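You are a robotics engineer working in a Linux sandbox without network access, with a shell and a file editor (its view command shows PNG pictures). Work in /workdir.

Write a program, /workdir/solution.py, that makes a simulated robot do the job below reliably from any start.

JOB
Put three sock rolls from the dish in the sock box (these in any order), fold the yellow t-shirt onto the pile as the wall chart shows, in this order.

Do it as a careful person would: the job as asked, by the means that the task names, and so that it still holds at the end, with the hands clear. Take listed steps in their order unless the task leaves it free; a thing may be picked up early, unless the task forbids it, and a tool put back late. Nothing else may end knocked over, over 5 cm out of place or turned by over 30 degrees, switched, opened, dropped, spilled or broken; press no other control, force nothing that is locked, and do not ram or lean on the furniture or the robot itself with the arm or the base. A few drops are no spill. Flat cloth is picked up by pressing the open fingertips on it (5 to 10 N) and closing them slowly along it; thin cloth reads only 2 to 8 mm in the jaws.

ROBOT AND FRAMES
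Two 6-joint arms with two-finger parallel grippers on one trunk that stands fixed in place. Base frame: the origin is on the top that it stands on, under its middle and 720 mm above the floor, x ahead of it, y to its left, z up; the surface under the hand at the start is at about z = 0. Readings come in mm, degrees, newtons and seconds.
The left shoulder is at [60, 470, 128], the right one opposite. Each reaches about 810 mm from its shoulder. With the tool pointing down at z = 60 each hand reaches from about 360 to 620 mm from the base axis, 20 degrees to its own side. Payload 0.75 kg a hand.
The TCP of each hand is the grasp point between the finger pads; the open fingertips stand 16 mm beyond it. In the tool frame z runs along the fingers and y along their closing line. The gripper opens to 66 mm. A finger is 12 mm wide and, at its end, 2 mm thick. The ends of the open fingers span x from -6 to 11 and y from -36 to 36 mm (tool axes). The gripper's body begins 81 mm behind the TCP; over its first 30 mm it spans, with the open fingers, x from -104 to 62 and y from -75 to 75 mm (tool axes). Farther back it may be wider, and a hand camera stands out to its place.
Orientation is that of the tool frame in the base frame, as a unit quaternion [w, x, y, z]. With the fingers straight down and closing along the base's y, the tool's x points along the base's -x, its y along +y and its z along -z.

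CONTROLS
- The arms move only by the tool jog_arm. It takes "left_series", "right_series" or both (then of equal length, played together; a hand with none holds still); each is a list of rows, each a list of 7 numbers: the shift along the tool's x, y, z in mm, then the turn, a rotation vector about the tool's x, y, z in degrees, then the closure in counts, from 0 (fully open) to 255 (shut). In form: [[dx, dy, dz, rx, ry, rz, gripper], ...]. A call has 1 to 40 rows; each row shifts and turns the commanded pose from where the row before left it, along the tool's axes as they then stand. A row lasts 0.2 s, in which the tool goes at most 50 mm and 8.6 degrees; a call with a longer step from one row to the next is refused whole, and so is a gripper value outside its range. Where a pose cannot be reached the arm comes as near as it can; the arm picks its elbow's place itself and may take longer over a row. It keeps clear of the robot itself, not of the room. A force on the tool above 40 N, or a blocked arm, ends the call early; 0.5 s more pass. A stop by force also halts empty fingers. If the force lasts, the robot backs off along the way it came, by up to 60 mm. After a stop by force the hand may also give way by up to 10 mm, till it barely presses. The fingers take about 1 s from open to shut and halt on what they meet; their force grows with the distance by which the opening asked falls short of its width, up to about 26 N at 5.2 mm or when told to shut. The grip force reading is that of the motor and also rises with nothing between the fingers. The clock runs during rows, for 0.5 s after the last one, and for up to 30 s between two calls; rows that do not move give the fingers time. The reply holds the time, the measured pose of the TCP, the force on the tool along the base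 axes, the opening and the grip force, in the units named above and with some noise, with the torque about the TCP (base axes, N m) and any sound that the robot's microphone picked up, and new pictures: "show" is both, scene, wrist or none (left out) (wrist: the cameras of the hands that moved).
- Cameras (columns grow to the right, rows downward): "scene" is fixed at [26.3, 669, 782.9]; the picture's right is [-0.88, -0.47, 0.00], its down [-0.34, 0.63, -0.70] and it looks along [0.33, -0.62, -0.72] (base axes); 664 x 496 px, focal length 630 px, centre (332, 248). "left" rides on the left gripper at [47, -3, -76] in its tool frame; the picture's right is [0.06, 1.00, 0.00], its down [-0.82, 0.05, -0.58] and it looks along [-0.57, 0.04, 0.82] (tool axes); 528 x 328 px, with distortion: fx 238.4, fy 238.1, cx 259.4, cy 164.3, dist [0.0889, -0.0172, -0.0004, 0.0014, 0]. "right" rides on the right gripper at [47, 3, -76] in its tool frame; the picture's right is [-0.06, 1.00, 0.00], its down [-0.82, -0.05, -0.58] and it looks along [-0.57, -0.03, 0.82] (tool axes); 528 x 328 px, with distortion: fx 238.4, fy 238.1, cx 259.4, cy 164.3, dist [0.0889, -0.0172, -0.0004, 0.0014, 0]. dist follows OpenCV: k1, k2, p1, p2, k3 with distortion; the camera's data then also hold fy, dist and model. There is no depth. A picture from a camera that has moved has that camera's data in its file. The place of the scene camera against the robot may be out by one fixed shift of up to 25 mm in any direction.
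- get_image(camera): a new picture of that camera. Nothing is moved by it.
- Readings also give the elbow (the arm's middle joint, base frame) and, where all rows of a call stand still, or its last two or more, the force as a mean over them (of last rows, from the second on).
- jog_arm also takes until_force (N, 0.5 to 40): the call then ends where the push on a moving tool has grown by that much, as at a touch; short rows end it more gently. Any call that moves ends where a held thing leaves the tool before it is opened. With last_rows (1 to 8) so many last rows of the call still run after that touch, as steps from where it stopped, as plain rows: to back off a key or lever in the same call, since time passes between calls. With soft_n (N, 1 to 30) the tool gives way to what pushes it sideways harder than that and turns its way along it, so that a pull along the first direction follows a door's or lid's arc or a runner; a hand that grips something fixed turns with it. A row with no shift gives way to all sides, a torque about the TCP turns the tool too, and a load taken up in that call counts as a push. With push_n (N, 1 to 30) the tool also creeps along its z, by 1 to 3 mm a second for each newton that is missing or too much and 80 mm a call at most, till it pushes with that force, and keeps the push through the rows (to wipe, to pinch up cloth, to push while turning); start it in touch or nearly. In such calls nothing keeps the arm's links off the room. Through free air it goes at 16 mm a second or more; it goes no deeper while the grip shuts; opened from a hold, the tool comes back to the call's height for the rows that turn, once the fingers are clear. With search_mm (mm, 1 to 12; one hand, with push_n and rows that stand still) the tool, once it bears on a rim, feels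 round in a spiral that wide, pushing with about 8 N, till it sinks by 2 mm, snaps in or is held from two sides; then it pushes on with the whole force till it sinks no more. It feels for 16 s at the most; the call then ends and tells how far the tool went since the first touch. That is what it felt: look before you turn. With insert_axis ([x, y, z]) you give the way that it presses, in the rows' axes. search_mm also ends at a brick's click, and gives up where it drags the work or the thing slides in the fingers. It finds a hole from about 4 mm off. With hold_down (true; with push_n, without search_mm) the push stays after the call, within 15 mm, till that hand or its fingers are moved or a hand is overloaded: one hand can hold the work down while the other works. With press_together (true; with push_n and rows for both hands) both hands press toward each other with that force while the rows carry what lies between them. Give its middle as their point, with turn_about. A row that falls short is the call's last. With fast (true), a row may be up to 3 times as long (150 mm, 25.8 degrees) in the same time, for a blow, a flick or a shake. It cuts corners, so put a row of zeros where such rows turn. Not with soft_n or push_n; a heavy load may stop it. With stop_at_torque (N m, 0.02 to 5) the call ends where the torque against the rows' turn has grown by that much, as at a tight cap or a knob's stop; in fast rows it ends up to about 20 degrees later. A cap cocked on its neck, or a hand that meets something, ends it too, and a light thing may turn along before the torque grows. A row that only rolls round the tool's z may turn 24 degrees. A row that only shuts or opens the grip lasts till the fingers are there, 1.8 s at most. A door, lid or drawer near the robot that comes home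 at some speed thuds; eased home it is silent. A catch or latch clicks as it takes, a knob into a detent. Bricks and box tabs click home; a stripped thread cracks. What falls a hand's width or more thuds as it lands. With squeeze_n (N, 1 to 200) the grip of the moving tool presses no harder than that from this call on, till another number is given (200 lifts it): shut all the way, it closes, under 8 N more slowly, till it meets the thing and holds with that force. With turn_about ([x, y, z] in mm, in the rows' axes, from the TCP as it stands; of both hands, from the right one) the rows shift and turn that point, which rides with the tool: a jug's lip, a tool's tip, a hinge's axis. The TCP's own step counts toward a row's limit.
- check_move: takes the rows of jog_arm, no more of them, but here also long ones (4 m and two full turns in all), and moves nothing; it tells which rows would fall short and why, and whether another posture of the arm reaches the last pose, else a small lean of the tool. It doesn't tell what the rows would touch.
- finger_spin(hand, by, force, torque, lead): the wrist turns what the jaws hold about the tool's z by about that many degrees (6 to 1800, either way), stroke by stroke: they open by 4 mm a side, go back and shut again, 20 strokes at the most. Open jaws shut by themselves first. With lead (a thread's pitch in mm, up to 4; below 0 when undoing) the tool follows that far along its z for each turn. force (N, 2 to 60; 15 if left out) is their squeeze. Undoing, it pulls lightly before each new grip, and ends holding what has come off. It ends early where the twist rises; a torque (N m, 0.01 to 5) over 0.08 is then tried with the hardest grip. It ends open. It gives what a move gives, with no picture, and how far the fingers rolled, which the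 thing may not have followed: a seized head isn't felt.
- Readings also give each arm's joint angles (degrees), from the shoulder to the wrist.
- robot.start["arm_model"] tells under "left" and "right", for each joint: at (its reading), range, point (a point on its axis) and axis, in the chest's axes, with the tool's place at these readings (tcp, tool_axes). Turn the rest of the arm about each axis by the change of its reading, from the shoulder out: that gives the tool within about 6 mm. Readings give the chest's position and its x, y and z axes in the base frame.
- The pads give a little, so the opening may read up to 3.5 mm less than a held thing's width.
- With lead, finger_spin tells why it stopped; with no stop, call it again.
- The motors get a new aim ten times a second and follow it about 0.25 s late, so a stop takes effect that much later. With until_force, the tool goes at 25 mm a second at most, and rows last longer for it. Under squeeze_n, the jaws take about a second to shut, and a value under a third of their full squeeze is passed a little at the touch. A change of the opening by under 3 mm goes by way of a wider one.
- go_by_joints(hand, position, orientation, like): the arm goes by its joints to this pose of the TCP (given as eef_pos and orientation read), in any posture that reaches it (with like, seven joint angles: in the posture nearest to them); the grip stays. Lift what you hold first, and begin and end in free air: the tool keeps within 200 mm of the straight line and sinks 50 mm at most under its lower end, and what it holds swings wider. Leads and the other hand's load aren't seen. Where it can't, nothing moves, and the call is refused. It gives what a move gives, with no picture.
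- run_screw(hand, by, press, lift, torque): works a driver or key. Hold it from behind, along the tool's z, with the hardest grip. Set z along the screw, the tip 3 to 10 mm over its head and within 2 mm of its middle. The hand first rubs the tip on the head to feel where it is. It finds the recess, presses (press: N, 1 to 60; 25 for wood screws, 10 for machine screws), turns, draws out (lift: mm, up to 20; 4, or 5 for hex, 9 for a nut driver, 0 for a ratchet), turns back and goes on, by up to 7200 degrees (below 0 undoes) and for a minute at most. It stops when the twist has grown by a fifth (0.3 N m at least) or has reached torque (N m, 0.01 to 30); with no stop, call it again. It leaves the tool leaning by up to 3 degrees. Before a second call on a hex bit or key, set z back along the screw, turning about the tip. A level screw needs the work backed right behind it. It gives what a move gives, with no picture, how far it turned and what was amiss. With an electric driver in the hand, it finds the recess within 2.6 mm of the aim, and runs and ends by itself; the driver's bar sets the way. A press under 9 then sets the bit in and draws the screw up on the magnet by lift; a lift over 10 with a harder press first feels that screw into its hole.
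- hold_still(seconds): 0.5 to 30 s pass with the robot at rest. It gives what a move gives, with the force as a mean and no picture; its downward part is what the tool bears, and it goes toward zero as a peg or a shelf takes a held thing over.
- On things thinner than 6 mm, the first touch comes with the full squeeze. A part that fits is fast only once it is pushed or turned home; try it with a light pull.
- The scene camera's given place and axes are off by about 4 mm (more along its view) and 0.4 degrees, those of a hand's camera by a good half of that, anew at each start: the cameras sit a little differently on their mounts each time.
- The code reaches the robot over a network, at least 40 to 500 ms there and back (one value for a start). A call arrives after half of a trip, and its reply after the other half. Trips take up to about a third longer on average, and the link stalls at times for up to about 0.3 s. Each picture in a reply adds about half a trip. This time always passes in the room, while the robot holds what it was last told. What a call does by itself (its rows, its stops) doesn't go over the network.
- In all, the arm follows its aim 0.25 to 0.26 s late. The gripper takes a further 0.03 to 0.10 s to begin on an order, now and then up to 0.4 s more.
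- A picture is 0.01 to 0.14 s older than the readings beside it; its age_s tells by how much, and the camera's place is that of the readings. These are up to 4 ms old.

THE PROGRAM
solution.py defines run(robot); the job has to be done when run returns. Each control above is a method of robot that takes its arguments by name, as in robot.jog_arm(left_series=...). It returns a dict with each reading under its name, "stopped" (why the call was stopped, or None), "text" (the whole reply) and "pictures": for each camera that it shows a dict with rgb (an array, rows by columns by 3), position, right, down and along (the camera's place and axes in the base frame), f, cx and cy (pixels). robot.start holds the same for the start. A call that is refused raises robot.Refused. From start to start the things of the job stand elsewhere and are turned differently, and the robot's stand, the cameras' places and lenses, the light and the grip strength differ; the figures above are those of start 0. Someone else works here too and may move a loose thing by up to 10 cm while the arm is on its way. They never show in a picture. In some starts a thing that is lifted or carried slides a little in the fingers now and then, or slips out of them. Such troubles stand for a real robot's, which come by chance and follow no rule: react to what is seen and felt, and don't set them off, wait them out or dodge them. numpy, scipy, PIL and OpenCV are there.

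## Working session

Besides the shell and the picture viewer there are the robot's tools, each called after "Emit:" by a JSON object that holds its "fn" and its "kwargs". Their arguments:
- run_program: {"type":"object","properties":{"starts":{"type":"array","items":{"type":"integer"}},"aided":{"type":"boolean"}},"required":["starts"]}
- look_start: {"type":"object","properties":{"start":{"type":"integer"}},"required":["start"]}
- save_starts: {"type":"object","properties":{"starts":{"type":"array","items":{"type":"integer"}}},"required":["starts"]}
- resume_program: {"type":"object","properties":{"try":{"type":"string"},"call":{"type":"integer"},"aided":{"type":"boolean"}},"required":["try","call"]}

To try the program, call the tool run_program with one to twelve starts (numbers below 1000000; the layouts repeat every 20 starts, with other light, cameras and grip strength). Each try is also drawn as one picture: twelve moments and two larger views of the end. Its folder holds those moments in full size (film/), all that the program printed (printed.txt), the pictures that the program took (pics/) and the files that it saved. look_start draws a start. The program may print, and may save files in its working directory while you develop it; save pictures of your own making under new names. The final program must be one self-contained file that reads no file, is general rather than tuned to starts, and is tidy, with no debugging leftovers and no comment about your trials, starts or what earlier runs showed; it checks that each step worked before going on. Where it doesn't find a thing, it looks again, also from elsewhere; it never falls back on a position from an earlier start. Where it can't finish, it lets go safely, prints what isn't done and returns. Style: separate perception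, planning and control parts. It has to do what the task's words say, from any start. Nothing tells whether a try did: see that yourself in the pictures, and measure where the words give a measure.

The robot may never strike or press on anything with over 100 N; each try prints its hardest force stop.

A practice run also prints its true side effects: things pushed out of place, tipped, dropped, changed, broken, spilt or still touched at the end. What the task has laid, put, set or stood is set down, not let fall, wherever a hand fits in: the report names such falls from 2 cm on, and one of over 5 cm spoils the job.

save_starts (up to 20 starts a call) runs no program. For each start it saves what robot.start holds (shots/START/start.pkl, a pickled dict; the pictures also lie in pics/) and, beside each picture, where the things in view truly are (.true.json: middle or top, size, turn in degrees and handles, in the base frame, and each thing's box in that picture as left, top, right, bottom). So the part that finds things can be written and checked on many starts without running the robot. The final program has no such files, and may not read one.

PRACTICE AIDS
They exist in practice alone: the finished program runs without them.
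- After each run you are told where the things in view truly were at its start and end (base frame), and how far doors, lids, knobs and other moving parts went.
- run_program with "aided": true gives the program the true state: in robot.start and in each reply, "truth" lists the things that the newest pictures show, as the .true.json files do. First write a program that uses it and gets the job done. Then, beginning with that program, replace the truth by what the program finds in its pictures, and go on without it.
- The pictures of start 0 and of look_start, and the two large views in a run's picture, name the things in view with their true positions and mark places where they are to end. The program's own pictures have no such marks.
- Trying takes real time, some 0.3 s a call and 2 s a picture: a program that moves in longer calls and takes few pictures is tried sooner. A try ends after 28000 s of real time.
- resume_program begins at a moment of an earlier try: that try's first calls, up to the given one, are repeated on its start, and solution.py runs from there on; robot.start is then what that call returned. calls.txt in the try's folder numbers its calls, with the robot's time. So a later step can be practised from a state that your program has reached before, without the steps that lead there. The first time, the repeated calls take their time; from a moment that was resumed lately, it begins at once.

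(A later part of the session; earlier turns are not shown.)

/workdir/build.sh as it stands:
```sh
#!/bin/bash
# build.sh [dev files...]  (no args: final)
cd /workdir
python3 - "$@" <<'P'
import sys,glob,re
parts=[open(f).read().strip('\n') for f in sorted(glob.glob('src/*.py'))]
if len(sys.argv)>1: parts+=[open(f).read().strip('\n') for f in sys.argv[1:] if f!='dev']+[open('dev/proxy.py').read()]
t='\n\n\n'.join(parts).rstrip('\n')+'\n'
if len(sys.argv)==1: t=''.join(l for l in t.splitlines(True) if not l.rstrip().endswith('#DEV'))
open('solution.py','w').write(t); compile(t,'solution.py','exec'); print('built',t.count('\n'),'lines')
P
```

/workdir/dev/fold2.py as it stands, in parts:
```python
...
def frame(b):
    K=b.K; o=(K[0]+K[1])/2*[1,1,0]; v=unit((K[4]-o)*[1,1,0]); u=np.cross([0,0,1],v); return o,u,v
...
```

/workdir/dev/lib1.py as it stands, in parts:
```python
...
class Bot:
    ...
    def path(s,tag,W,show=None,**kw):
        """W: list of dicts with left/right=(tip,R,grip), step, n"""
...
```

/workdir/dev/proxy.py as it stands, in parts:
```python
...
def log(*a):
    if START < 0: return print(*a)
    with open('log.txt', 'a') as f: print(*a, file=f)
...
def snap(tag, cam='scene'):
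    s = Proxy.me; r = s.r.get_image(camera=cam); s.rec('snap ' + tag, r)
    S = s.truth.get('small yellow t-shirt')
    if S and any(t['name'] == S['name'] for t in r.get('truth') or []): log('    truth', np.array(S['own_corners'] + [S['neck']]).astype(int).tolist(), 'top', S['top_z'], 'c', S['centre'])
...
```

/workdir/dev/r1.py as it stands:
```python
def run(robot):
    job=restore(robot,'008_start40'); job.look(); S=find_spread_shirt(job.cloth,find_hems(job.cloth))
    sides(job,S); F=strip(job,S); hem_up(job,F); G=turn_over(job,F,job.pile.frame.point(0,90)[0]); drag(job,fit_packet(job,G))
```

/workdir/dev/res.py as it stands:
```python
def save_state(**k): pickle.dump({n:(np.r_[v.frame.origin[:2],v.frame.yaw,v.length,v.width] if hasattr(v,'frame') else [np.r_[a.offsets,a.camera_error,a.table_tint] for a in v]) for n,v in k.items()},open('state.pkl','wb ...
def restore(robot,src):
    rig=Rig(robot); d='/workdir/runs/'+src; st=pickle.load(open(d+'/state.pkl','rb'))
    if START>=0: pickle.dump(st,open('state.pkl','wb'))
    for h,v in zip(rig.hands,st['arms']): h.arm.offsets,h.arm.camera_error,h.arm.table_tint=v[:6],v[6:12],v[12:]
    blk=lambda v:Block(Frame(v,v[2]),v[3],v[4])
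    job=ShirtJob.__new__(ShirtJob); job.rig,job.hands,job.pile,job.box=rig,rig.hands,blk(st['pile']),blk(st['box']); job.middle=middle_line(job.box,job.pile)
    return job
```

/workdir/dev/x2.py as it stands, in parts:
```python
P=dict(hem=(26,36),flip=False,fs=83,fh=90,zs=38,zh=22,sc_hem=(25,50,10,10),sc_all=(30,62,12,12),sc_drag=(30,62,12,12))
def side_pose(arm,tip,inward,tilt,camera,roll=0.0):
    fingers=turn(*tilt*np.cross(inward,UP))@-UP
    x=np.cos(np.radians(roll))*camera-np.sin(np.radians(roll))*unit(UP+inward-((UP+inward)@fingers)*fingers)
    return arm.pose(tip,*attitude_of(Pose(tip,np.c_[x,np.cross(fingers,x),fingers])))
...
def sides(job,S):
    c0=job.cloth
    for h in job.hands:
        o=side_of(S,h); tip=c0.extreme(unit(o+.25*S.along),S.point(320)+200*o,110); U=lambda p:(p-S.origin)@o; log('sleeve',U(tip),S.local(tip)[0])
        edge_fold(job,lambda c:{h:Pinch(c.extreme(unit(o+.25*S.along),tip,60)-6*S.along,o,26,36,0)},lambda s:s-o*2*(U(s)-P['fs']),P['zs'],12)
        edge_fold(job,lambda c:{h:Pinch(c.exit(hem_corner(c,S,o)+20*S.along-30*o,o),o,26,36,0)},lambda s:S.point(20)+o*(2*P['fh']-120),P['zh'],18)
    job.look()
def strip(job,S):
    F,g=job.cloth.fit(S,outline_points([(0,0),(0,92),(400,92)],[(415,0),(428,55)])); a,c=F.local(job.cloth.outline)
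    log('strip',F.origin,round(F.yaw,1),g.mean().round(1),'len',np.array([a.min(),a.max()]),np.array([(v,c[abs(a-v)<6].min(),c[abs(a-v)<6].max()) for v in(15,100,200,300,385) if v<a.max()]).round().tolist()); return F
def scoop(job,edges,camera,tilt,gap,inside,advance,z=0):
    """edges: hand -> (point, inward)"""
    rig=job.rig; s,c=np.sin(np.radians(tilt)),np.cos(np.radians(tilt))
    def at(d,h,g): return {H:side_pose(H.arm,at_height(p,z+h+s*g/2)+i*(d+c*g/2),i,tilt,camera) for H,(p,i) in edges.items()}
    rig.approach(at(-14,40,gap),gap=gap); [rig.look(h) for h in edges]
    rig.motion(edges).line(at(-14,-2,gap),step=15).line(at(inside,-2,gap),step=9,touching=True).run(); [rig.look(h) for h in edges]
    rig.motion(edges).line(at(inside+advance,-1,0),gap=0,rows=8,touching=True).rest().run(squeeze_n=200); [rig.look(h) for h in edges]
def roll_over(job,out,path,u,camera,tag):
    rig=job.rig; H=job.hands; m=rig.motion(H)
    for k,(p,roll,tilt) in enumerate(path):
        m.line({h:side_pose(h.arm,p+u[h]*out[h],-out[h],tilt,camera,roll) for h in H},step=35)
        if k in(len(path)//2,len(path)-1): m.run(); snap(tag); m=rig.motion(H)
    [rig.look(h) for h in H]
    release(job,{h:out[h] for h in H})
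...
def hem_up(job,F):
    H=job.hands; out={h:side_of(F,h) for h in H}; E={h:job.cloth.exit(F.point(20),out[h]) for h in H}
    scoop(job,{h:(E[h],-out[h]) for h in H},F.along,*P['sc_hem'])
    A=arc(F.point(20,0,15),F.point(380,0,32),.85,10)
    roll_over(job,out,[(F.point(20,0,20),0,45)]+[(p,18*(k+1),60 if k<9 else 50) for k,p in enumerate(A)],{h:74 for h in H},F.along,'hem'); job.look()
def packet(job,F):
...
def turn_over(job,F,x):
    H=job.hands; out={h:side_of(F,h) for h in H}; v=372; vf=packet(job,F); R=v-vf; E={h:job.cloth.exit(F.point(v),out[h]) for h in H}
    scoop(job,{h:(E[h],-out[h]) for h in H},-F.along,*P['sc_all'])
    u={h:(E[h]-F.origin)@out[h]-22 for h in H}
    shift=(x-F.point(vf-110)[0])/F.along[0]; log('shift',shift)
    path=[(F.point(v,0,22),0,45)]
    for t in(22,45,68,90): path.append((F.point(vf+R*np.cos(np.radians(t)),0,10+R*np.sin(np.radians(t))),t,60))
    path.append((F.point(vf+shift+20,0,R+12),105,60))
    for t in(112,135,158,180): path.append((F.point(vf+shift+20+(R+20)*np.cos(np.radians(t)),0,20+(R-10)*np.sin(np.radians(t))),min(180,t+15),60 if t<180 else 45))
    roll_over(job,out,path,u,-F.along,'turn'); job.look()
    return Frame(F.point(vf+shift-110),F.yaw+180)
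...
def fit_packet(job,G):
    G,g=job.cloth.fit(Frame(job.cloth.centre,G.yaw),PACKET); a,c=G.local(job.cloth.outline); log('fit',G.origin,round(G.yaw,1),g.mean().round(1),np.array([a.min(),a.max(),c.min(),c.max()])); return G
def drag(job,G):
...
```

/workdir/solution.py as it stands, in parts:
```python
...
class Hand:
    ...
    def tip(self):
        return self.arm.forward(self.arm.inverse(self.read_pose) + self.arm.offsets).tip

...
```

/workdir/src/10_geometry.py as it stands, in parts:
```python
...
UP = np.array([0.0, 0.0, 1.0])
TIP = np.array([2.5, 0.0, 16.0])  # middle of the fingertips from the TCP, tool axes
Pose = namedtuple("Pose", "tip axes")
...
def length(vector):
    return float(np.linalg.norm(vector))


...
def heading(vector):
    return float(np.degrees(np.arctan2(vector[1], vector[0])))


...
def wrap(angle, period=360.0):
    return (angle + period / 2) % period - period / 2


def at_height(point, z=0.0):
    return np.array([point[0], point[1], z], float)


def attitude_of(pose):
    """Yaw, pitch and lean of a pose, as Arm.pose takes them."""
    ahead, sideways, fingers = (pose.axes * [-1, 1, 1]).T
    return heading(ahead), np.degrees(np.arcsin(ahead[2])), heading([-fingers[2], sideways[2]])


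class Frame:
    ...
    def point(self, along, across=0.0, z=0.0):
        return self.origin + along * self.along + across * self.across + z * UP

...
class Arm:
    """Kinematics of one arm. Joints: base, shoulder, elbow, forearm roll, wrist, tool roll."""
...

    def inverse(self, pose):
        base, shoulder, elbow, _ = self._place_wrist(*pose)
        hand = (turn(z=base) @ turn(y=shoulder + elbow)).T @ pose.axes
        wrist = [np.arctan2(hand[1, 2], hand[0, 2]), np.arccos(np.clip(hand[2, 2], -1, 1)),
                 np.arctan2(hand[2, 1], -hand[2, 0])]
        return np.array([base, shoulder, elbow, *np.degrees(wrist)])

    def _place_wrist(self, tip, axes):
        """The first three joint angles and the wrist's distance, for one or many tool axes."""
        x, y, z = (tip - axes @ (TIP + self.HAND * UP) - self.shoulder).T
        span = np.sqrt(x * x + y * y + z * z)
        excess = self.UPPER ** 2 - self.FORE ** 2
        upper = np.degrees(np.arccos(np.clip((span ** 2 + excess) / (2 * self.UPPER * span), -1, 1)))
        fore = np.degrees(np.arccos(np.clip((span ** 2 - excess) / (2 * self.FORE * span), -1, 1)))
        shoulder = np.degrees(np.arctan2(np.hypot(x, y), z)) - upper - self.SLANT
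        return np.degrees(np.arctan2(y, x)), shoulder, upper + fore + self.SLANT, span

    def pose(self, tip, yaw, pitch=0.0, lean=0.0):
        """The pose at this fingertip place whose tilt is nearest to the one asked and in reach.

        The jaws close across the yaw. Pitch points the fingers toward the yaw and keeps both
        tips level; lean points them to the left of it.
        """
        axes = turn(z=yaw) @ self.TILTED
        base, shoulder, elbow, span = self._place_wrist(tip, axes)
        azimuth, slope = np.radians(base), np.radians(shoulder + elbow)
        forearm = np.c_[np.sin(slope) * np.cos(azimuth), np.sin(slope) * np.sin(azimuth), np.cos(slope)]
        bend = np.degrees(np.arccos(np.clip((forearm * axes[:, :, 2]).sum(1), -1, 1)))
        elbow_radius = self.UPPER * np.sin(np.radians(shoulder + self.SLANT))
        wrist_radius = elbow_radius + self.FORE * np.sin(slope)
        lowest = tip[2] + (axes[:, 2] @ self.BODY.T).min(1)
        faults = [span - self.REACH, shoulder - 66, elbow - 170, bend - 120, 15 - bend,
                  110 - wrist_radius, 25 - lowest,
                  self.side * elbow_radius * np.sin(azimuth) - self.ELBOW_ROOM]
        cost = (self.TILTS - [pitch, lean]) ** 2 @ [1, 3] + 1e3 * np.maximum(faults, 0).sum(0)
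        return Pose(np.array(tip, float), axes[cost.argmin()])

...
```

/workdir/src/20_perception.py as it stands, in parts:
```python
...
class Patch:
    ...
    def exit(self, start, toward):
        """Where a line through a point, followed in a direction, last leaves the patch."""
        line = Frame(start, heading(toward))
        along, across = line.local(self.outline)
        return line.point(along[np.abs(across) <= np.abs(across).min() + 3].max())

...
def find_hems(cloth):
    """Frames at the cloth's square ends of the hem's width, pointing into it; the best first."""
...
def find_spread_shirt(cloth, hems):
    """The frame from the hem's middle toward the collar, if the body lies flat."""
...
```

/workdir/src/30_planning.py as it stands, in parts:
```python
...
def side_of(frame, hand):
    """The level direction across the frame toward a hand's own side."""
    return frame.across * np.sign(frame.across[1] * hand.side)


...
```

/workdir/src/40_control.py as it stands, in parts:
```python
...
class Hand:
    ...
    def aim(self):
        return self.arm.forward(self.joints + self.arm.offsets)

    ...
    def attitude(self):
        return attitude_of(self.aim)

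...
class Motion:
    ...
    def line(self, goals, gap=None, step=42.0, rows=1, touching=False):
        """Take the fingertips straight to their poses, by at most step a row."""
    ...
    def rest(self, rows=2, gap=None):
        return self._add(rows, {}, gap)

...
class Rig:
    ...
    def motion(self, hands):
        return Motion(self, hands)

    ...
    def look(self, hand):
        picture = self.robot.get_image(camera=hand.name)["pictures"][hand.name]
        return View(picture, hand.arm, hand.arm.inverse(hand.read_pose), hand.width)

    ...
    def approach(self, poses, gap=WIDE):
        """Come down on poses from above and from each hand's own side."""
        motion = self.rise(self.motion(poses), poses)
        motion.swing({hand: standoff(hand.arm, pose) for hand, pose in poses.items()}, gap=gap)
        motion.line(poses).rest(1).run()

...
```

```bash
cd /workdir && python3 - <<'E'
p='src/10_geometry.py'; t=open(p).read()
old=t[t.index("    def inverse(self, pose):"):t.index("    def pose(self, tip")]
new='''    def inverse(self, pose):
        """The joint angles for a pose; with many tool axes, an array for each joint."""
        x, y, z = (pose.tip - pose.axes @ (TIP + self.HAND * UP) - self.shoulder).T
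        span, excess = np.sqrt(x * x + y * y + z * z), self.UPPER ** 2 - self.FORE ** 2
        upper = np.arccos(np.clip((span ** 2 + excess) / (2 * self.UPPER * span), -1, 1))
        fore = np.arccos(np.clip((span ** 2 - excess) / (2 * self.FORE * span), -1, 1))
        base, slope = np.arctan2(y, x), np.arctan2(np.hypot(x, y), z) + fore
        forearm = Rotation.from_euler("ZY", np.stack([base, slope], -1)).as_matrix()
        hand = np.einsum("...ki,...kj->ij...", forearm, pose.axes)
        slant = np.radians(self.SLANT)
        return np.degrees([base, slope - fore - upper - slant, upper + fore + slant,
                           np.arctan2(hand[1, 2], hand[0, 2]), np.arccos(np.clip(hand[2, 2], -1, 1)),
                           np.arctan2(hand[2, 1], -hand[2, 0])])

'''
t=t.replace(old,new)
old=t[t.index("        base, shoulder, elbow, span = self._place_wrist(tip, axes)"):t.index("        cost = (self.TILTS")]
new='''        base, shoulder, elbow, twist, bend, roll = self.inverse(Pose(tip, axes))
        wrist = tip - axes @ (TIP + self.HAND * UP) - self.shoulder
        elbow_radius = self.UPPER * np.sin(np.radians(shoulder + self.SLANT))
        lowest = tip[2] + (axes[:, 2] @ self.BODY.T).min(1)
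        faults = [np.linalg.norm(wrist, axis=1) - self.REACH, 110 - np.hypot(*wrist.T[:2]),
                  shoulder - 66, elbow - 170, bend - 120, 18 - bend, np.abs(twist) - 150,
                  np.abs(wrap(twist + roll) - twist) - 166, 25 - lowest,
                  self.side * elbow_radius * np.sin(np.radians(base)) - self.ELBOW_ROOM]
'''
t=t.replace(old,new); open(p,'w').write(t)
E
./build.sh dev/res.py dev/x2.py dev/r1.py && python3 dev/fake.py 2 | cut -c1-170 | head -20; python3 - <<'E'
import sys; sys.path.insert(0,'/workdir')
import solution as S, numpy as np,time
for side in(1,-1):
  A=S.Arm(side)
  for x,cam in((170,1),(230,1),(400,1),(450,-1),(550,-1)):
    t=time.time(); p=S.side_pose(A,np.array([x,-50+side*75,20.]),np.array([0,-side,0.]),45,np.array([cam,0,0.])); print(side,x,cam,np.array(S.attitude_of(p)),A.inverse(p).round(),round(time.time()-t,3))
E
```

```text
built 1153 lines
0 sim 163.60000000000002 cpu 1.4958124160766602
  JOINT right [  47.   -0.  133.  -51.   28. -179.] [  50.    3.  129.  -52.   31. -168.] drag run <module>
  JOINT right [ 43.  -3. 136. -48.  25. 168.] [  47.   -0.  133.  -51.   28. -179.] drag run <module>
  JOINT right [ 23. -18. 147.  15.  10.  82.] [ 31. -14. 145. -28.  12. 134.] drag run <module>
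  JOINT right [ 13. -21. 149.  49.  17.  38.] [ 23. -18. 147.  15.  10.  82.] drag run <module>
1 sim 169.60000000000002 cpu 1.5324130058288574
2 sim 163.60000000000002 cpu 1.482668161392212
  JOINT right [  47.   -0.  133.  -51.   28. -179.] [  50.    3.  129.  -52.   31. -168.] drag run <module>
  JOINT right [ 43.  -3. 136. -48.  25. 168.] [  47.   -0.  133.  -51.   28. -179.] drag run <module>
  JOINT right [ 23. -18. 147.  15.  10.  82.] [ 31. -14. 145. -28.  12. 134.] drag run <module>
  JOINT right [ 13. -21. 149.  49.  17.  38.] [ 23. -18. 147.  15.  10.  82.] drag run <module>
3 sim 169.60000000000002 cpu 1.4992258548736572
121.30859375 MB
1 170 1 [-180.    5.   38.] [-69.  13. 123. -63.  19. 166.] 0.008
1 230 1 [-180.   -0.   36.] [-62.  16. 117. -49.  21. 160.] 0.007
1 400 1 [-180.    7.   38.] [-41.  34.  87. -46.  47. 166.] 0.007
1 450 -1 [ -0.  -0. -46.] [-36.  38.  83. -58.  43.   2.] 0.007
1 550 -1 [ -0.  -0. -46.] [-30.  56.  49. -47.  58. -10.] 0.007
-1 170 1 [-180.    1.  -32.] [  64.   -0.  139.   50.   19. -160.] 0.007
-1 230 1 [-180.   -0.  -30.] [  55.    4.  132.   43.   25. -162.] 0.007
-1 400 1 [-180.   13.  -30.] [  32.   28.   94.   39.   57. -166.] 0.007
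-1 450 -1 [-0. -0. 44.] [ 26.  30.  98.  59.  47. -14.] 0.007
-1 550 -1 [-0. -0. 44.] [22. 45. 69. 49. 58. -3.] 0.007
```

Emit:
{"fn": "resume_program", "kwargs": {"try": "008_start40", "call": 145, "aided": true}}

```text
start 40: the program ran to its end; ended at 424 s after 80 calls; force stops 1, the hardest at 46 N; side effects: small tee is still touched; picture: runs/009_start40/film.png
truly, at the start (base frame, mm): sock roll middle [462.0, 398.0, 22.0], turned -106.0 degrees; sock box top [284.0, 294.0, 4.0], turned -88.0 degrees; sock roll middle [439.0, 255.0, 22.0], turned -92.0 degrees; sock roll middle [451.0, 327.0, 22.0], turned -99.0 degrees; small yellow t-shirt middle [288.0, -51.0, 32.0], its own corners (two of the hem, then the upper outer ends) [[209.0, -55.0, 1.0], [281.0, -47.0, 1.0], [337.0, -149.0, 1.0], [233.0, 26.0, 1.0]], the middle of its top edge [372.0, -73.0, 5.0], 21% lying open; folded pink t-shirt middle [382.0, -460.0, 31.0], turned -102.0 degrees; folded blue t-shirt middle [389.0, -473.0, 10.0], turned -105.0 degrees; sock box middle [284.0, 294.0, 28.0], turned -88.0 degrees; dish middle [451.0, 327.0, 8.0], turned -99.0 degrees
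truly, at the end (base frame, mm): sock roll middle [283.0, 241.0, 22.0], turned -88.0 degrees; sock box top [284.0, 298.0, 4.0], turned -88.0 degrees; sock roll middle [280.0, 294.0, 22.0], turned -88.0 degrees; sock roll middle [280.0, 350.0, 22.0], turned -88.0 degrees; small yellow t-shirt middle [270.0, -90.0, 14.0], its own corners (two of the hem, then the upper outer ends) [[172.0, -1.0, 13.0], [183.0, -194.0, 2.0], [243.0, -72.0, 23.0], [269.0, -133.0, 6.0]], the middle of its top edge [162.0, -70.0, 2.0], 31% lying open; folded pink t-shirt middle [382.0, -460.0, 31.0], turned -102.0 degrees; folded blue t-shirt middle [389.0, -473.0, 10.0], turned -105.0 degrees; sock box middle [284.0, 298.0, 28.0], turned -88.0 degrees; dish middle [450.0, 327.0, 8.0], turned -99.0 degrees
ching=True).run(); [rig.look(h) for h in edges]
    ~~~~~~~~~~~~~~~~~~~~~~~~~~~~~~~~~~~~~~~~~~~~~~~~~~~~~~~~~~~~~~~~~~~~~~~~~~~~~~~~~~~~~~~~~~~~~~~^^
  File "solution.py", line 748, in run
    raise Obstructed(stop)
<run_path>.Obstructed: stopped in row 6 (right hand): the force on the tool passed its limit at 46 N (the readings are from after the stop); the commanded pose is now the measured one
```

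```bash
cd /workdir && ls runs | tail -1 && python3 dev/show.py '009*' 5 0.72 'crop:snap (folded|look|hem|turn)' 'cropp:snap (drag|end)' && grep -E '^(strip|sleeve|packet|fit|RESULT|shift|MISS)' runs/009*/log.txt
```

```text
009_start40
9
sleeve 223.1010610514585 320.42572723289067
sleeve 194.98320200727022 331.7256330523493
strip [571.5 -63.6   0. ] -175.3 5.1 len [ -6.5 427.5] [[15.0, -99.0, 88.0], [100.0, -86.0, 93.0], [200.0, -88.0, 87.0], [300.0, -88.0, 81.0], [385.0, -89.0, 72.0]]
packet [203.5 423.4 -96.9 130.3]
```

View /workdir/tmp/m.png

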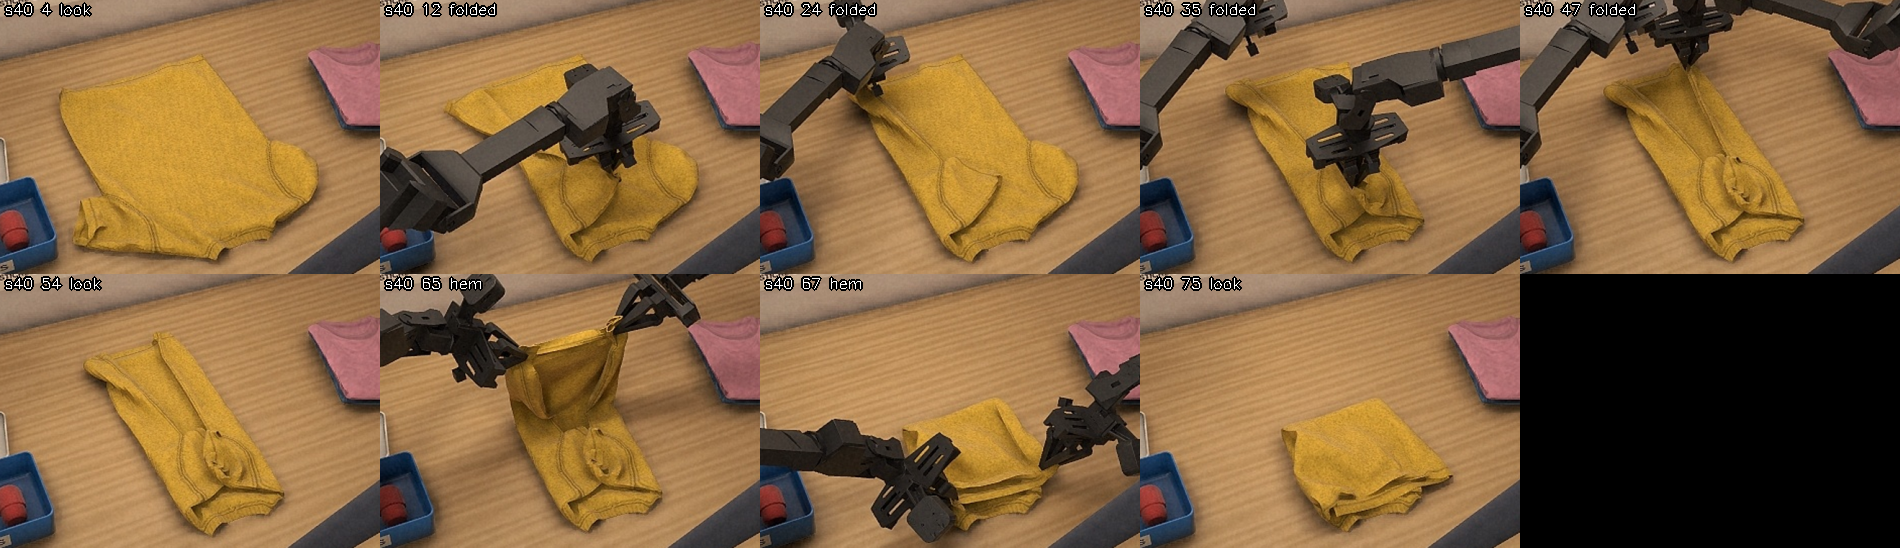

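```bash
cd /workdir && grep -E '^(5[5-9]|6[0-9]|7[0-9]|80) ' runs/009*/log.txt | grep -v -E 'img|snap' | sed -E 's/real[0-9]+//' | cut -c1-220; python3 dev/show.py '009*' 5 0.72 'left:(scoop|roll_over) img' 'right:(scoop|roll_over) img'
```

```text
55 scoop.approach r21 t376.3   | l [542  23  56] e[-2 -2  5] F[-11   9   0] w50.6 | r [ 554 -144   56] e[-5  1  6] F[2 1 2] w50.6
58 hem_up.scoop r6 t379.9   | l [548   3  16] e[2 2 7] F[-6  6  4] w50.6 | r [ 555 -124   11] e[-1 -3  3] F[-5 -4  5] w49.7
61 hem_up.scoop r10 t384.0   | l [545   8   8] e[ 0 -6  9] F[-5  2  3] w6.4 | r [ 553 -124    4] e[-4 10  5] F[11  8 10] w7.1
64 hem_up.roll_over r18 t389.9   | l [363  -6 179] e[-4  0  3] F[ 6 -7 -1] w5.1 | r [ 375 -154  176] e[-3  0 -1] F[7 3 0] w5.1
66 hem_up.roll_over r16 t394.5   | l [187 -19  34] e[0 2 2] F[-1  4  1] w5.3 | r [ 197 -171   33] e[-2 -2  1] F[2 2 2] w4.8
70 roll_over.release r8 t398.7   | l [183  21 102] e[0 3 0] F[ 2 -5 -2] w23.9 | r [ 199 -210   99] e[-3 -2 -3] F[ 1  0 -5] w24.4
71 hem_up.look r40 t407.6   | l [213 217 612] e[-5  3  1] F[-4  0 -9] w63.9 | r [ 212 -220  608] e[-5 -2  0] F[ -4   0 -11] w64.4
72 hem_up.look r3 t409.1   | l [203 230 621] e[-4  4  1] F[-3  0 -9] w63.9 | r [ 202 -227  621] e[-5 -1  0] F[ -3   1 -11] w64.4
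76 scoop.approach r40 t419.8   | l [193  33 114] e[-1  1  1] F[-2  6  0] w63.9 | r [ 206 -215  113] e[-5 -3  1] F[ 0 -1  4] w64.4
77 scoop.approach r3 t421.3   | l [196 -11  54] e[ 2  2 -2] F[-2  6  1] w63.9 | r [ 208 -213   57] e[-2 -2  1] F[0 1 3] w64.4
80 turn_over.scoop r6 t424.2  stopped in row 6 (right hand): the force on the tool passed its limit  | l [197 -20  17] e[ 1 19  3] F[  3 -10   2] w62.8 | r [ 209 -210   15] e[  1 -25   1] F[-2 -1  0] w65.5
10
```

View /workdir/tmp/m.png

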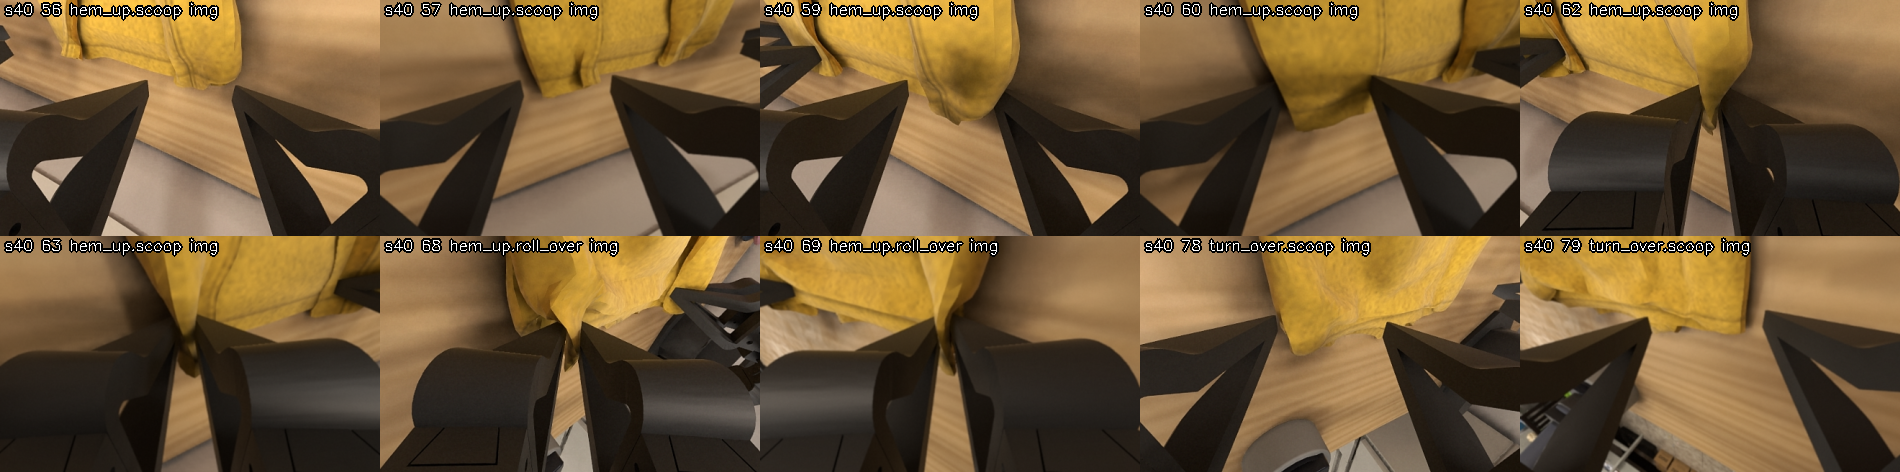

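```bash
cd /workdir && python3 dev/show.py '009*' 5 0.72 'left:(take|edge_fold) img' 'right:(take|edge_fold) img' 'topl:look img:1:3' 'topr:look img:1:3'; grep -E '^(1[0-9]|2[0-9]|4[0-9]|50) ' runs/009*/log.txt | grep -v -E 'img|snap' | sed -E 's/real[0-9]+//' | cut -c1-200
```

```text
20
10 edge_fold.take r1 t297.1   | l [253 136  15] e[3 5 3] F[ 0  1 -4] w1.8 | r [ 205 -227  621] e[-2 -1  1] F[2 1 5] w64.2
11 sides.edge_fold r13 t300.6   | l [ 264 -113   39] e[3 2 1] F[-5 13 -1] w1.8 | r [ 205 -227  621] e[-2 -2  1] F[2 2 3] w64.2
14 sides.edge_fold r8 t304.1   | l [ 260 -115  129] e[-1  0  1] F[ 3 -8 -1] w49.7 | r [ 204 -228  621] e[-2 -2  1] F[2 1 3] w64.2
16 take.approach r16 t308.9   | l [544  74  77] e[ 0 -2  7] F[-10   9  -3] w65.8 | r [ 204 -228  621] e[-2 -2  1] F[2 0 2] w64.2
18 take.pinch r7 t311.7   | l [514  81   4] e[ 3 -2  8] F[ 2 -2  3] w36.3 | r [ 204 -228  621] e[-3 -2  1] F[1 1 3] w64.2
19 take.pinch r3 t313.1   | l [515  80   3] e[ 4 -3 13] F[ 5 -4 14] w36.1 | r [ 204 -228  621] e[-3 -2  1] F[1 1 2] w64.2
20 take.pinch r9 t315.8   | l [517  68   4] e[ 5 -1 14] F[-10  10   7] w3.5 | r [ 204 -228  622] e[-3 -2  1] F[1 1 2] w64.2
22 edge_fold.take r1 t317.4   | l [512  69  17] e[0 0 5] F[-10   9   0] w3.0 | r [ 203 -228  621] e[-3 -2  1] F[1 1 3] w64.2
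23 sides.edge_fold r6 t319.5   | l [544  -2  27] e[-2  0  5] F[-8 11  1] w3.0 | r [ 203 -228  621] e[-3 -2  1] F[1 1 1] w64.2
26 sides.edge_fold r8 t323.2   | l [547  -3 115] e[ 0 -1  3] F[ 0  0 -2] w50.1 | r [ 203 -228  622] e[-4 -2  1] F[1 0 2] w64.2
28 take.approach r23 t329.2   | l [547  -2 120] e[1 0 8] F[ 4 -6 -1] w50.1 | r [ 249 -265   70] e[-3 -2  0] F[1 0 3] w64.2
41 take.pinch r7 t351.1   | l [547  -1 127] e[ 1  0 15] F[ 4 -3 -1] w50.1 | r [ 526 -199    2] e[-1  2  6] F[2 1 5] w35.6
42 take.pinch r3 t352.6   | l [547  -1 127] e[ 1  0 15] F[ 3 -4  0] w50.1 | r [ 528 -198    1] e[ 0  3 11] F[ 1  0 10] w35.4
43 take.pinch r9 t355.2   | l [548  -2 128] e[ 1  0 16] F[ 3 -3  0] w50.1 | r [ 526 -188    1] e[-1 -1 11] F[-9 -7  9] w3.2
45 edge_fold.take r1 t357.1   | l [548  -1 129] e[ 1  0 17] F[ 3 -3  0] w50.1 | r [ 521 -188   13] e[-5 -1  1] F[ 4  2 -2] w3.0
46 sides.edge_fold r6 t359.3   | l [548  -1 129] e[ 1  0 17] F[ 3 -2  0] w50.1 | r [ 547 -122   23] e[-5  0  1] F[-10  -7   0] w3.0
49 sides.edge_fold r8 t363.2   | l [549   0 132] e[ 2  1 20] F[ 2 -2 -1] w50.1 | r [ 550 -123  111] e[-2 -1 -1] F[-1 -1 -3] w50.6
```

View /workdir/tmp/m.png

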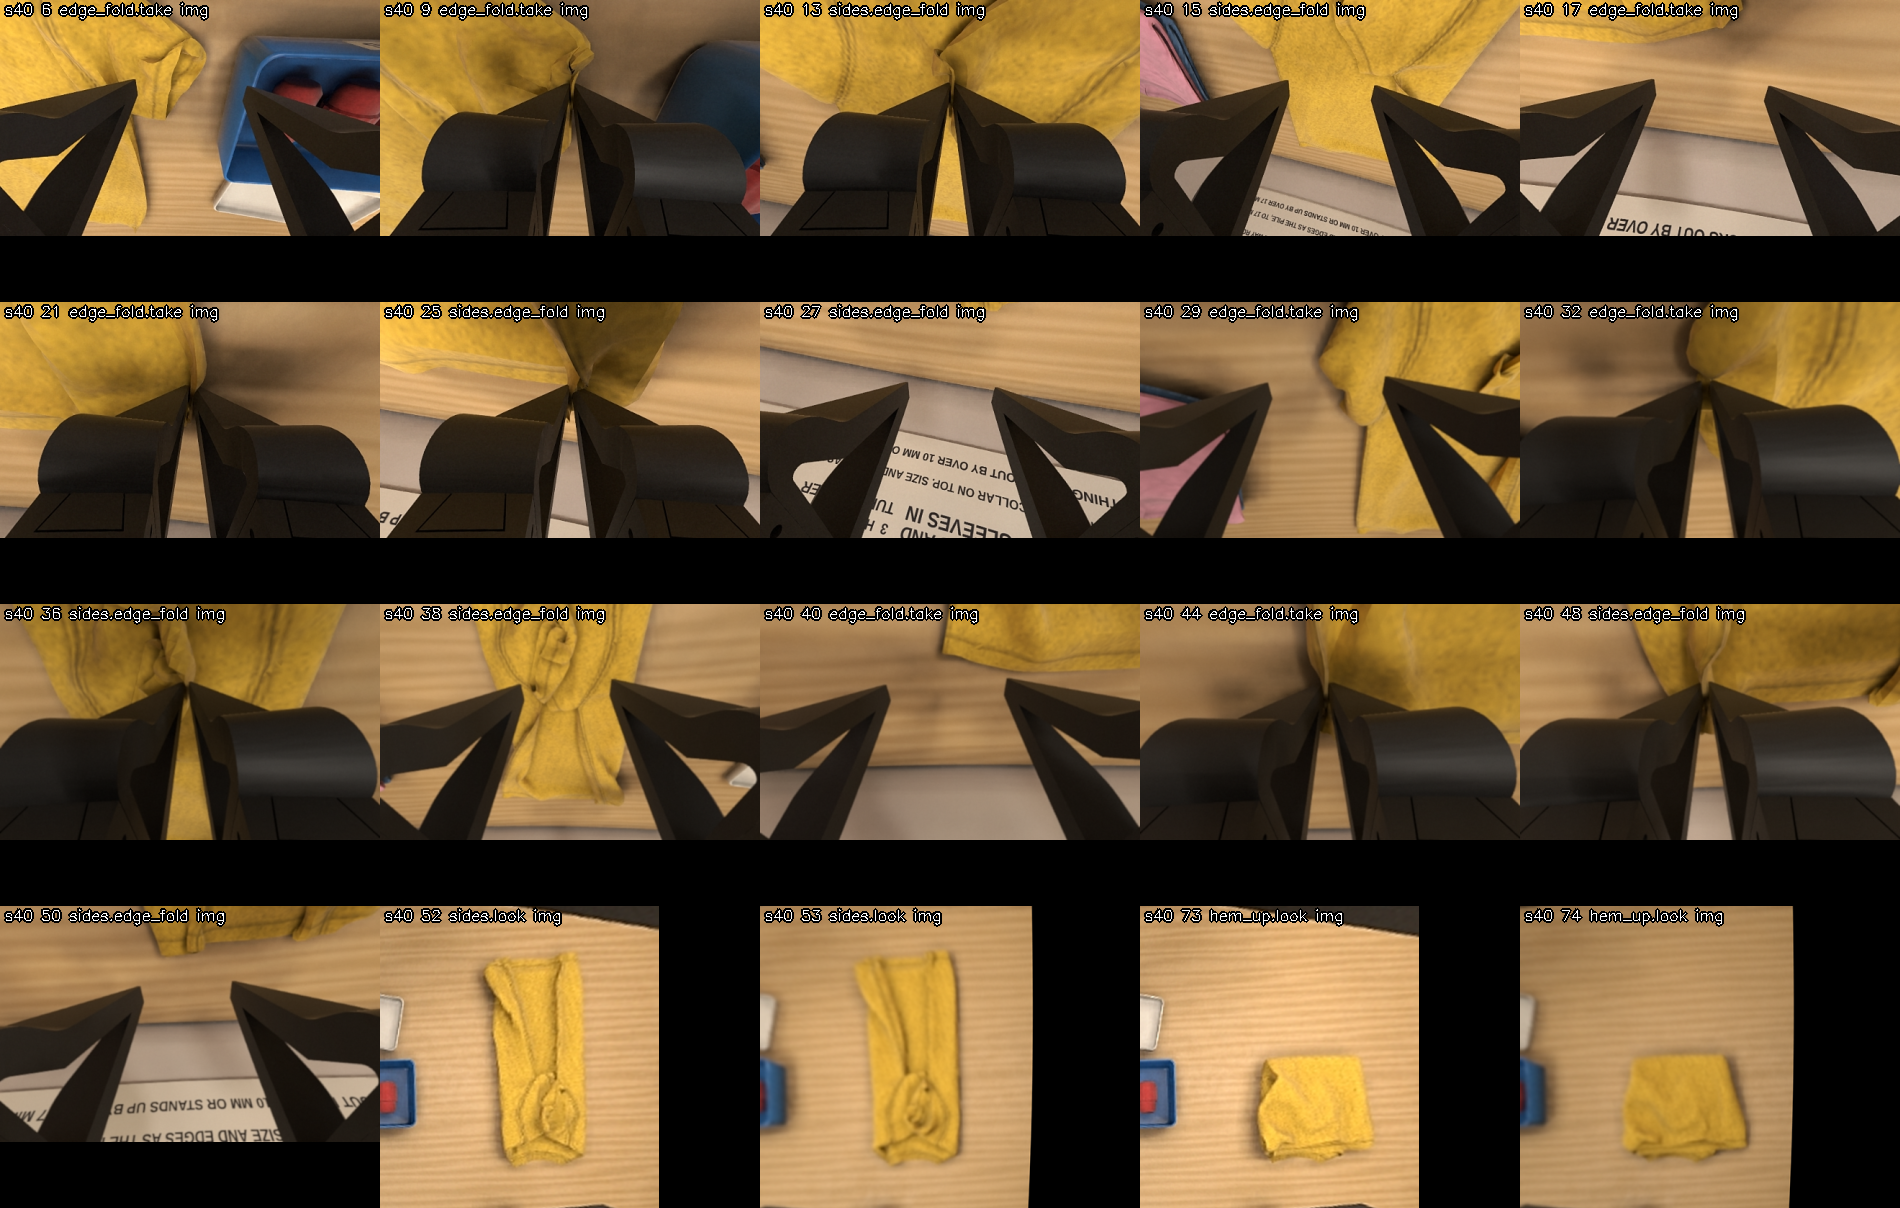

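```bash
cd /workdir && head -3 runs/009_start40/calls.txt; tail -1 runs/009_start40/calls.txt; python3 - <<'E'
p='dev/x2.py'; t=open(p).read()
t=t.replace("fs=83,fh=90,zs=38,zh=22,sc_hem=(25,50,10,10),sc_all=(30,62,12,12),sc_drag=(30,62,12,12)","fs=88,fh=81,zs=38,zh=20,sc_hem=(20,36,-3,.5),sc_all=(20,60,0,.5),sc_drag=(20,60,0,.5)")
a=t.index("def scoop("); b=t.index("def roll_over")
t=t[:a]+'''def scoop(job,edges,camera,tilt,gap,inside,share,z=0):
    """edges: hand -> (point, inward); the lower tip goes `share` of the way in closing"""
    rig=job.rig; s,c=np.sin(np.radians(tilt)),np.cos(np.radians(tilt)); drift={h:np.zeros(3) for h in edges}
    def at(d,h,g): return {H:side_pose(H.arm,at_height(p,z+h+s*g/2)+i*(d+c*g/2)-drift[H],i,tilt,camera) for H,(p,i) in edges.items()}
    rig.approach(at(inside-18,36,gap),gap=gap)
    rig.motion(edges).line(at(inside-10,10,gap),step=14).rest(1).run()
    drift={h:np.clip(h.tip-h.aim.tip,-7,7) for h in edges}
    rig.motion(edges).line(at(inside,0,gap),step=8).rest(1).run(); [rig.look(h) for h in edges]
    rig.motion(edges).line(at(inside+share*c*gap,3,0),gap=0,rows=7,touching=True).rest().run(squeeze_n=200); [rig.look(h) for h in edges]
def pat(job,h,spots,yaw,z=0):
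    rig=job.rig; at=lambda p,k:{h:h.arm.pose(at_height(p,z+k),yaw,20)}
    rig.approach(at(spots[0],45)); m=rig.motion([h])
    for p in spots: m.line(at(p,45)).line(at(p,-5),step=18).rest(1).line(at(p,45),step=25)
    m.run()
'''+t[b:]
t=t.replace('''    roll_over(job,out,[(F.point(20,0,20),0,45)]+[(p,18*(k+1),60 if k<9 else 50) for k,p in enumerate(A)],{h:74 for h in H},F.along,'hem'); job.look()''',
'''    w=length(E[H[0]]-E[H[1]])/2-15; log('hem half',w+15)
    roll_over(job,out,[(F.point(20,0,20),0,45,0)]+[(p,18*(k+1),60 if k<9 else 50,-10*(k in(7,8))) for k,p in enumerate(A)],{h:w for h in H},F.along,'hem'); job.look()''')
t=t.replace("for k,(p,roll,tilt) in enumerate(path):","for k,(p,roll,tilt,*du) in enumerate(path):").replace("p+u[h]*out[h],-out[h]","p+(u[h]+sum(du))*out[h],-out[h]").replace("@out[h]-22","@out[h]-26")
t=t.replace("P['zh'],18)\n","P['zh'],18)\n        job.rig.motion([h]).line({h:h.arm.pose(S.point(120,0,200)+260*o,h.attitude[0])}).run()\n")
open(p,'w').write(t)
E
cat > dev/r1.py <<'E'
def run(robot):
    job=restore(robot,'008_start40'); job.look(); S=find_spread_shirt(job.cloth,find_hems(job.cloth))
    sides(job,S); F=strip(job,S); h=job.rig.left; o=side_of(F,h)
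    pat(job,h,[job.cloth.exit(F.point(v),o)-7*o for v in(180,60)],heading(-o)); job.rig.motion([h]).line({h:h.arm.pose(F.point(120,0,200)+260*o,h.attitude[0])}).run(); snap('look pat')
    hem_up(job,F); G=turn_over(job,F,job.pile.frame.point(0,90)[0]); drag(job,fit_packet(job,G))
E
./build.sh dev/res.py dev/x2.py dev/r1.py && python3 dev/fake.py 2 | grep -v drag | cut -c1-170 | head -20
```

```text
1 3.1 s jog_arm
2 3.5 s get_image
3 4.0 s get_image
225 424.2 s jog_arm
built 1164 lines
0 sim 183.0 cpu 2.192265510559082
1 sim 189.00000000000009 cpu 2.096569776535034
2 sim 183.0 cpu 2.1831467151641846
3 sim 189.00000000000009 cpu 2.1995296478271484
121.359375 MB
```

Emit:
{"fn": "resume_program", "kwargs": {"try": "008_start40", "call": 145, "aided": true}}

```text
start 40: the program ran to its end; ended at 508 s after 125 calls; force stops 0; side effects: none; picture: runs/010_start40/film.png
truly, at the start (base frame, mm): sock roll middle [462.0, 398.0, 22.0], turned -106.0 degrees; sock box top [284.0, 294.0, 4.0], turned -88.0 degrees; sock roll middle [439.0, 255.0, 22.0], turned -92.0 degrees; sock roll middle [451.0, 327.0, 22.0], turned -99.0 degrees; small yellow t-shirt middle [288.0, -51.0, 32.0], its own corners (two of the hem, then the upper outer ends) [[209.0, -55.0, 1.0], [281.0, -47.0, 1.0], [337.0, -149.0, 1.0], [233.0, 26.0, 1.0]], the middle of its top edge [372.0, -73.0, 5.0], 21% lying open; folded pink t-shirt middle [382.0, -460.0, 31.0], turned -102.0 degrees; folded blue t-shirt middle [389.0, -473.0, 10.0], turned -105.0 degrees; sock box middle [284.0, 294.0, 28.0], turned -88.0 degrees; dish middle [451.0, 327.0, 8.0], turned -99.0 degrees
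truly, at the end (base frame, mm): sock roll middle [283.0, 240.0, 22.0], turned -88.0 degrees; sock box top [284.0, 297.0, 4.0], turned -88.0 degrees; sock roll middle [280.0, 294.0, 22.0], turned -88.0 degrees; sock roll middle [280.0, 349.0, 22.0], turned -88.0 degrees; small yellow t-shirt middle [369.0, -443.0, 53.0], its own corners (two of the hem, then the upper outer ends) [[468.0, -411.0, 24.0], [421.0, -535.0, 62.0], [386.0, -467.0, 55.0], [358.0, -465.0, 69.0]], the middle of its top edge [466.0, -449.0, 44.0], 26% lying open; folded pink t-shirt middle [378.0, -491.0, 31.0], turned -101.0 degrees; folded blue t-shirt middle [389.0, -479.0, 10.0], turned -104.0 degrees; sock box middle [284.0, 297.0, 28.0], turned -88.0 degrees
```

```bash
cd /workdir && python3 dev/show.py '010*' 5 0.72 'crop:snap (look|hem|turn):1:' 'cropp:snap (drag|end)' && grep -E '^(strip|sleeve|packet|fit|RESULT|shift|MISS|hem half)' runs/010*/log.txt; grep -E 'scoop|roll_over|drag' runs/010*/log.txt | grep -v -E 'img|snap' | sed -E 's/real[0-9]+//' | cut -c1-200
```

```text
13
sleeve 223.10640613188764 320.5921248958246
sleeve 194.9875518318087 331.5274439647791
strip [572.4 -65.8   0. ] -176.9 4.4 len [ -7.8 427.3] [[15.0, -85.0, 73.0], [100.0, -91.0, 87.0], [200.0, -87.0, 88.0], [300.0, -86.0, 92.0], [385.0, -91.0, 90.0]]
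hem half 80.15359748921927
packet [200.1 427.1 -92.8  99.9]
shift 88.5935400617126
fit [425.3 -85.9   0. ] 3.6 10.8 [-112.7   82.1  -99.8  102.5]
RESULT [ -7.    4.5  83.9 205.7 184.9]
61 scoop.approach r21 t394.2   | l [550  22  48] e[ 2 -2  6] F[-11  10  -1] w36.3 | r [ 553 -148   44] e[-4 -4  2] F[-5 -2  2] w35.6
62 hem_up.scoop r3 t395.9   | l [551  14  24] e[ 3 -2  8] F[-5  5  0] w36.3 | r [ 554 -139   20] e[-2 -3  3] F[2 1 2] w35.6
63 hem_up.scoop r4 t397.5   | l [550   7  13] e[ 4 -2 14] F[-3  4  5] w36.3 | r [ 555 -127    6] e[-3 -4  4] F[-13  -8   4] w35.6
66 hem_up.scoop r9 t401.2   | l [548   7   7] e[ 3 -2 11] F[-8  7  5] w3.9 | r [ 555 -122    5] e[-3  1  6] F[-10  -5   3] w4.8
69 hem_up.roll_over r19 t407.1   | l [368 -13 179] e[-1 -2  2] F[ 6 -5 -1] w2.3 | r [ 372 -141  176] e[-4  1 -1] F[7 2 0] w3.9
71 hem_up.roll_over r16 t411.9   | l [191 -19  31] e[ 2  3 -1] F[-2  6  2] w2.5 | r [ 195 -154   33] e[-2 -3  1] F[2 0 3] w3.9
75 roll_over.release r8 t416.0   | l [188  19 101] e[ 1  1 -1] F[ 2 -6 -3] w23.9 | r [ 196 -193  101] e[-3 -2 -1] F[-1  1 -5] w24.4
81 scoop.approach r40 t437.7   | l [196  64 142] e[0 1 3] F[1 0 2] w60.7 | r [ 203 -193  138] e[-2 -2 -1] F[0 0 3] w60.5
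82 scoop.approach r4 t439.3   | l [197  -3  46] e[0 1 0] F[-2  7  1] w60.7 | r [ 202 -166   46] e[-3 -2 -1] F[0 1 4] w60.5
83 turn_over.scoop r3 t440.8   | l [197 -11  21] e[0 1 0] F[-3  6  1] w60.7 | r [ 203 -158   20] e[-1 -2  0] F[0 0 2] w60.5
84 turn_over.scoop r3 t442.8   | l [197 -23  11] e[0 0 1] F[0 3 2] w59.8 | r [ 204 -147   12] e[-2 -3  1] F[ -5 -17  14] w62.1
87 turn_over.scoop r9 t446.5   | l [198 -27  10] e[ 1 -4  7] F[ 1 -3  6] w9.0 | r [ 205 -140    8] e[-1  4  5] F[-1 -1  6] w9.9
90 turn_over.roll_over r23 t453.2   | l [256 -18 186] e[-4 -2  3] F[  5 -12  -1] w7.4 | r [ 262 -144  182] e[-6  1 -2] F[ 4  9 -1] w8.5
92 turn_over.roll_over r11 t456.9   | l [446 -11  28] e[-6 -5  8] F[-6  0  1] w7.6 | r [ 450 -129   23] e[-9  5  3] F[-6  2  2] w8.7
96 roll_over.release r9 t461.3   | l [447  34  91] e[-3  0  1] F[ 0  0 -4] w23.9 | r [ 457 -175   87] e[-4 -1 -3] F[ 1  0 -3] w24.6
101 drag r26 t473.5   | l [325 -72 228] e[-5 -2  5] F[-2  3  0] w65.8 | r [ 200 -226  622] e[-7  0  1] F[3 0 3] w66.0
103 scoop.approach r22 t479.5   | l [325 -72 227] e[-5 -2  4] F[-1  3  1] w65.8 | r [ 419 -177   50] e[-6 -1  4] F[1 0 3] w60.0
104 drag.scoop r3 t480.9   | l [325 -72 227] e[-5 -2  4] F[0 2 0] w65.8 | r [ 421 -170   24] e[-4 -2  3] F[2 1 3] w60.0
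105 drag.scoop r4 t482.6   | l [325 -72 226] e[-5 -2  3] F[-2  3  0] w65.8 | r [ 423 -159   11] e[-5 -3  4] F[-8 -8  6] w60.3
107 drag.scoop r9 t485.8   | l [325 -73 226] e[-5 -3  3] F[-1  3  0] w65.8 | r [ 426 -152    8] e[-1  4  8] F[-3 -1  9] w9.0
109 drag r10 t489.3   | l [325 -73 226] e[-5 -3  3] F[-2  2  0] w65.8 | r [ 403 -283   38] e[-1  0 -2] F[ 7  2 -3] w8.5
112 drag r7 t492.6   | l [324 -73 225] e[-5 -3  2] F[0 2 0] w65.8 | r [ 376 -408   93] e[-5  3 -2] F[ 3  1 -5] w8.5
115 drag r3 t495.1   | l [324 -73 225] e[-5 -3  2] F[-3  6 -3] w65.8 | r [ 367 -467   74] e[-3  2 -1] F[ 5 -1 -2] w8.3
118 drag r3 t497.6   | l [325 -73 225] e[-5 -3  2] F[-4  4 -2] w65.8 | r [ 357 -523   56] e[-2  5  0] F[5 0 3] w8.1
121 drag.release r8 t501.1   | l [325 -74 225] e[-5 -3  2] F[-3  4 -2] w65.8 | r [ 345 -568  124] e[-6 -1 -2] F[ 1  1 -4] w20.0
122 drag.result r20 t506.0   | l [325 -74 224] e[-5 -3  1] F[-2  3 -2] w65.8 | r [ 421 -427  337] e[-5  0 -1] F[ 0 -1 -3] w66.0
```

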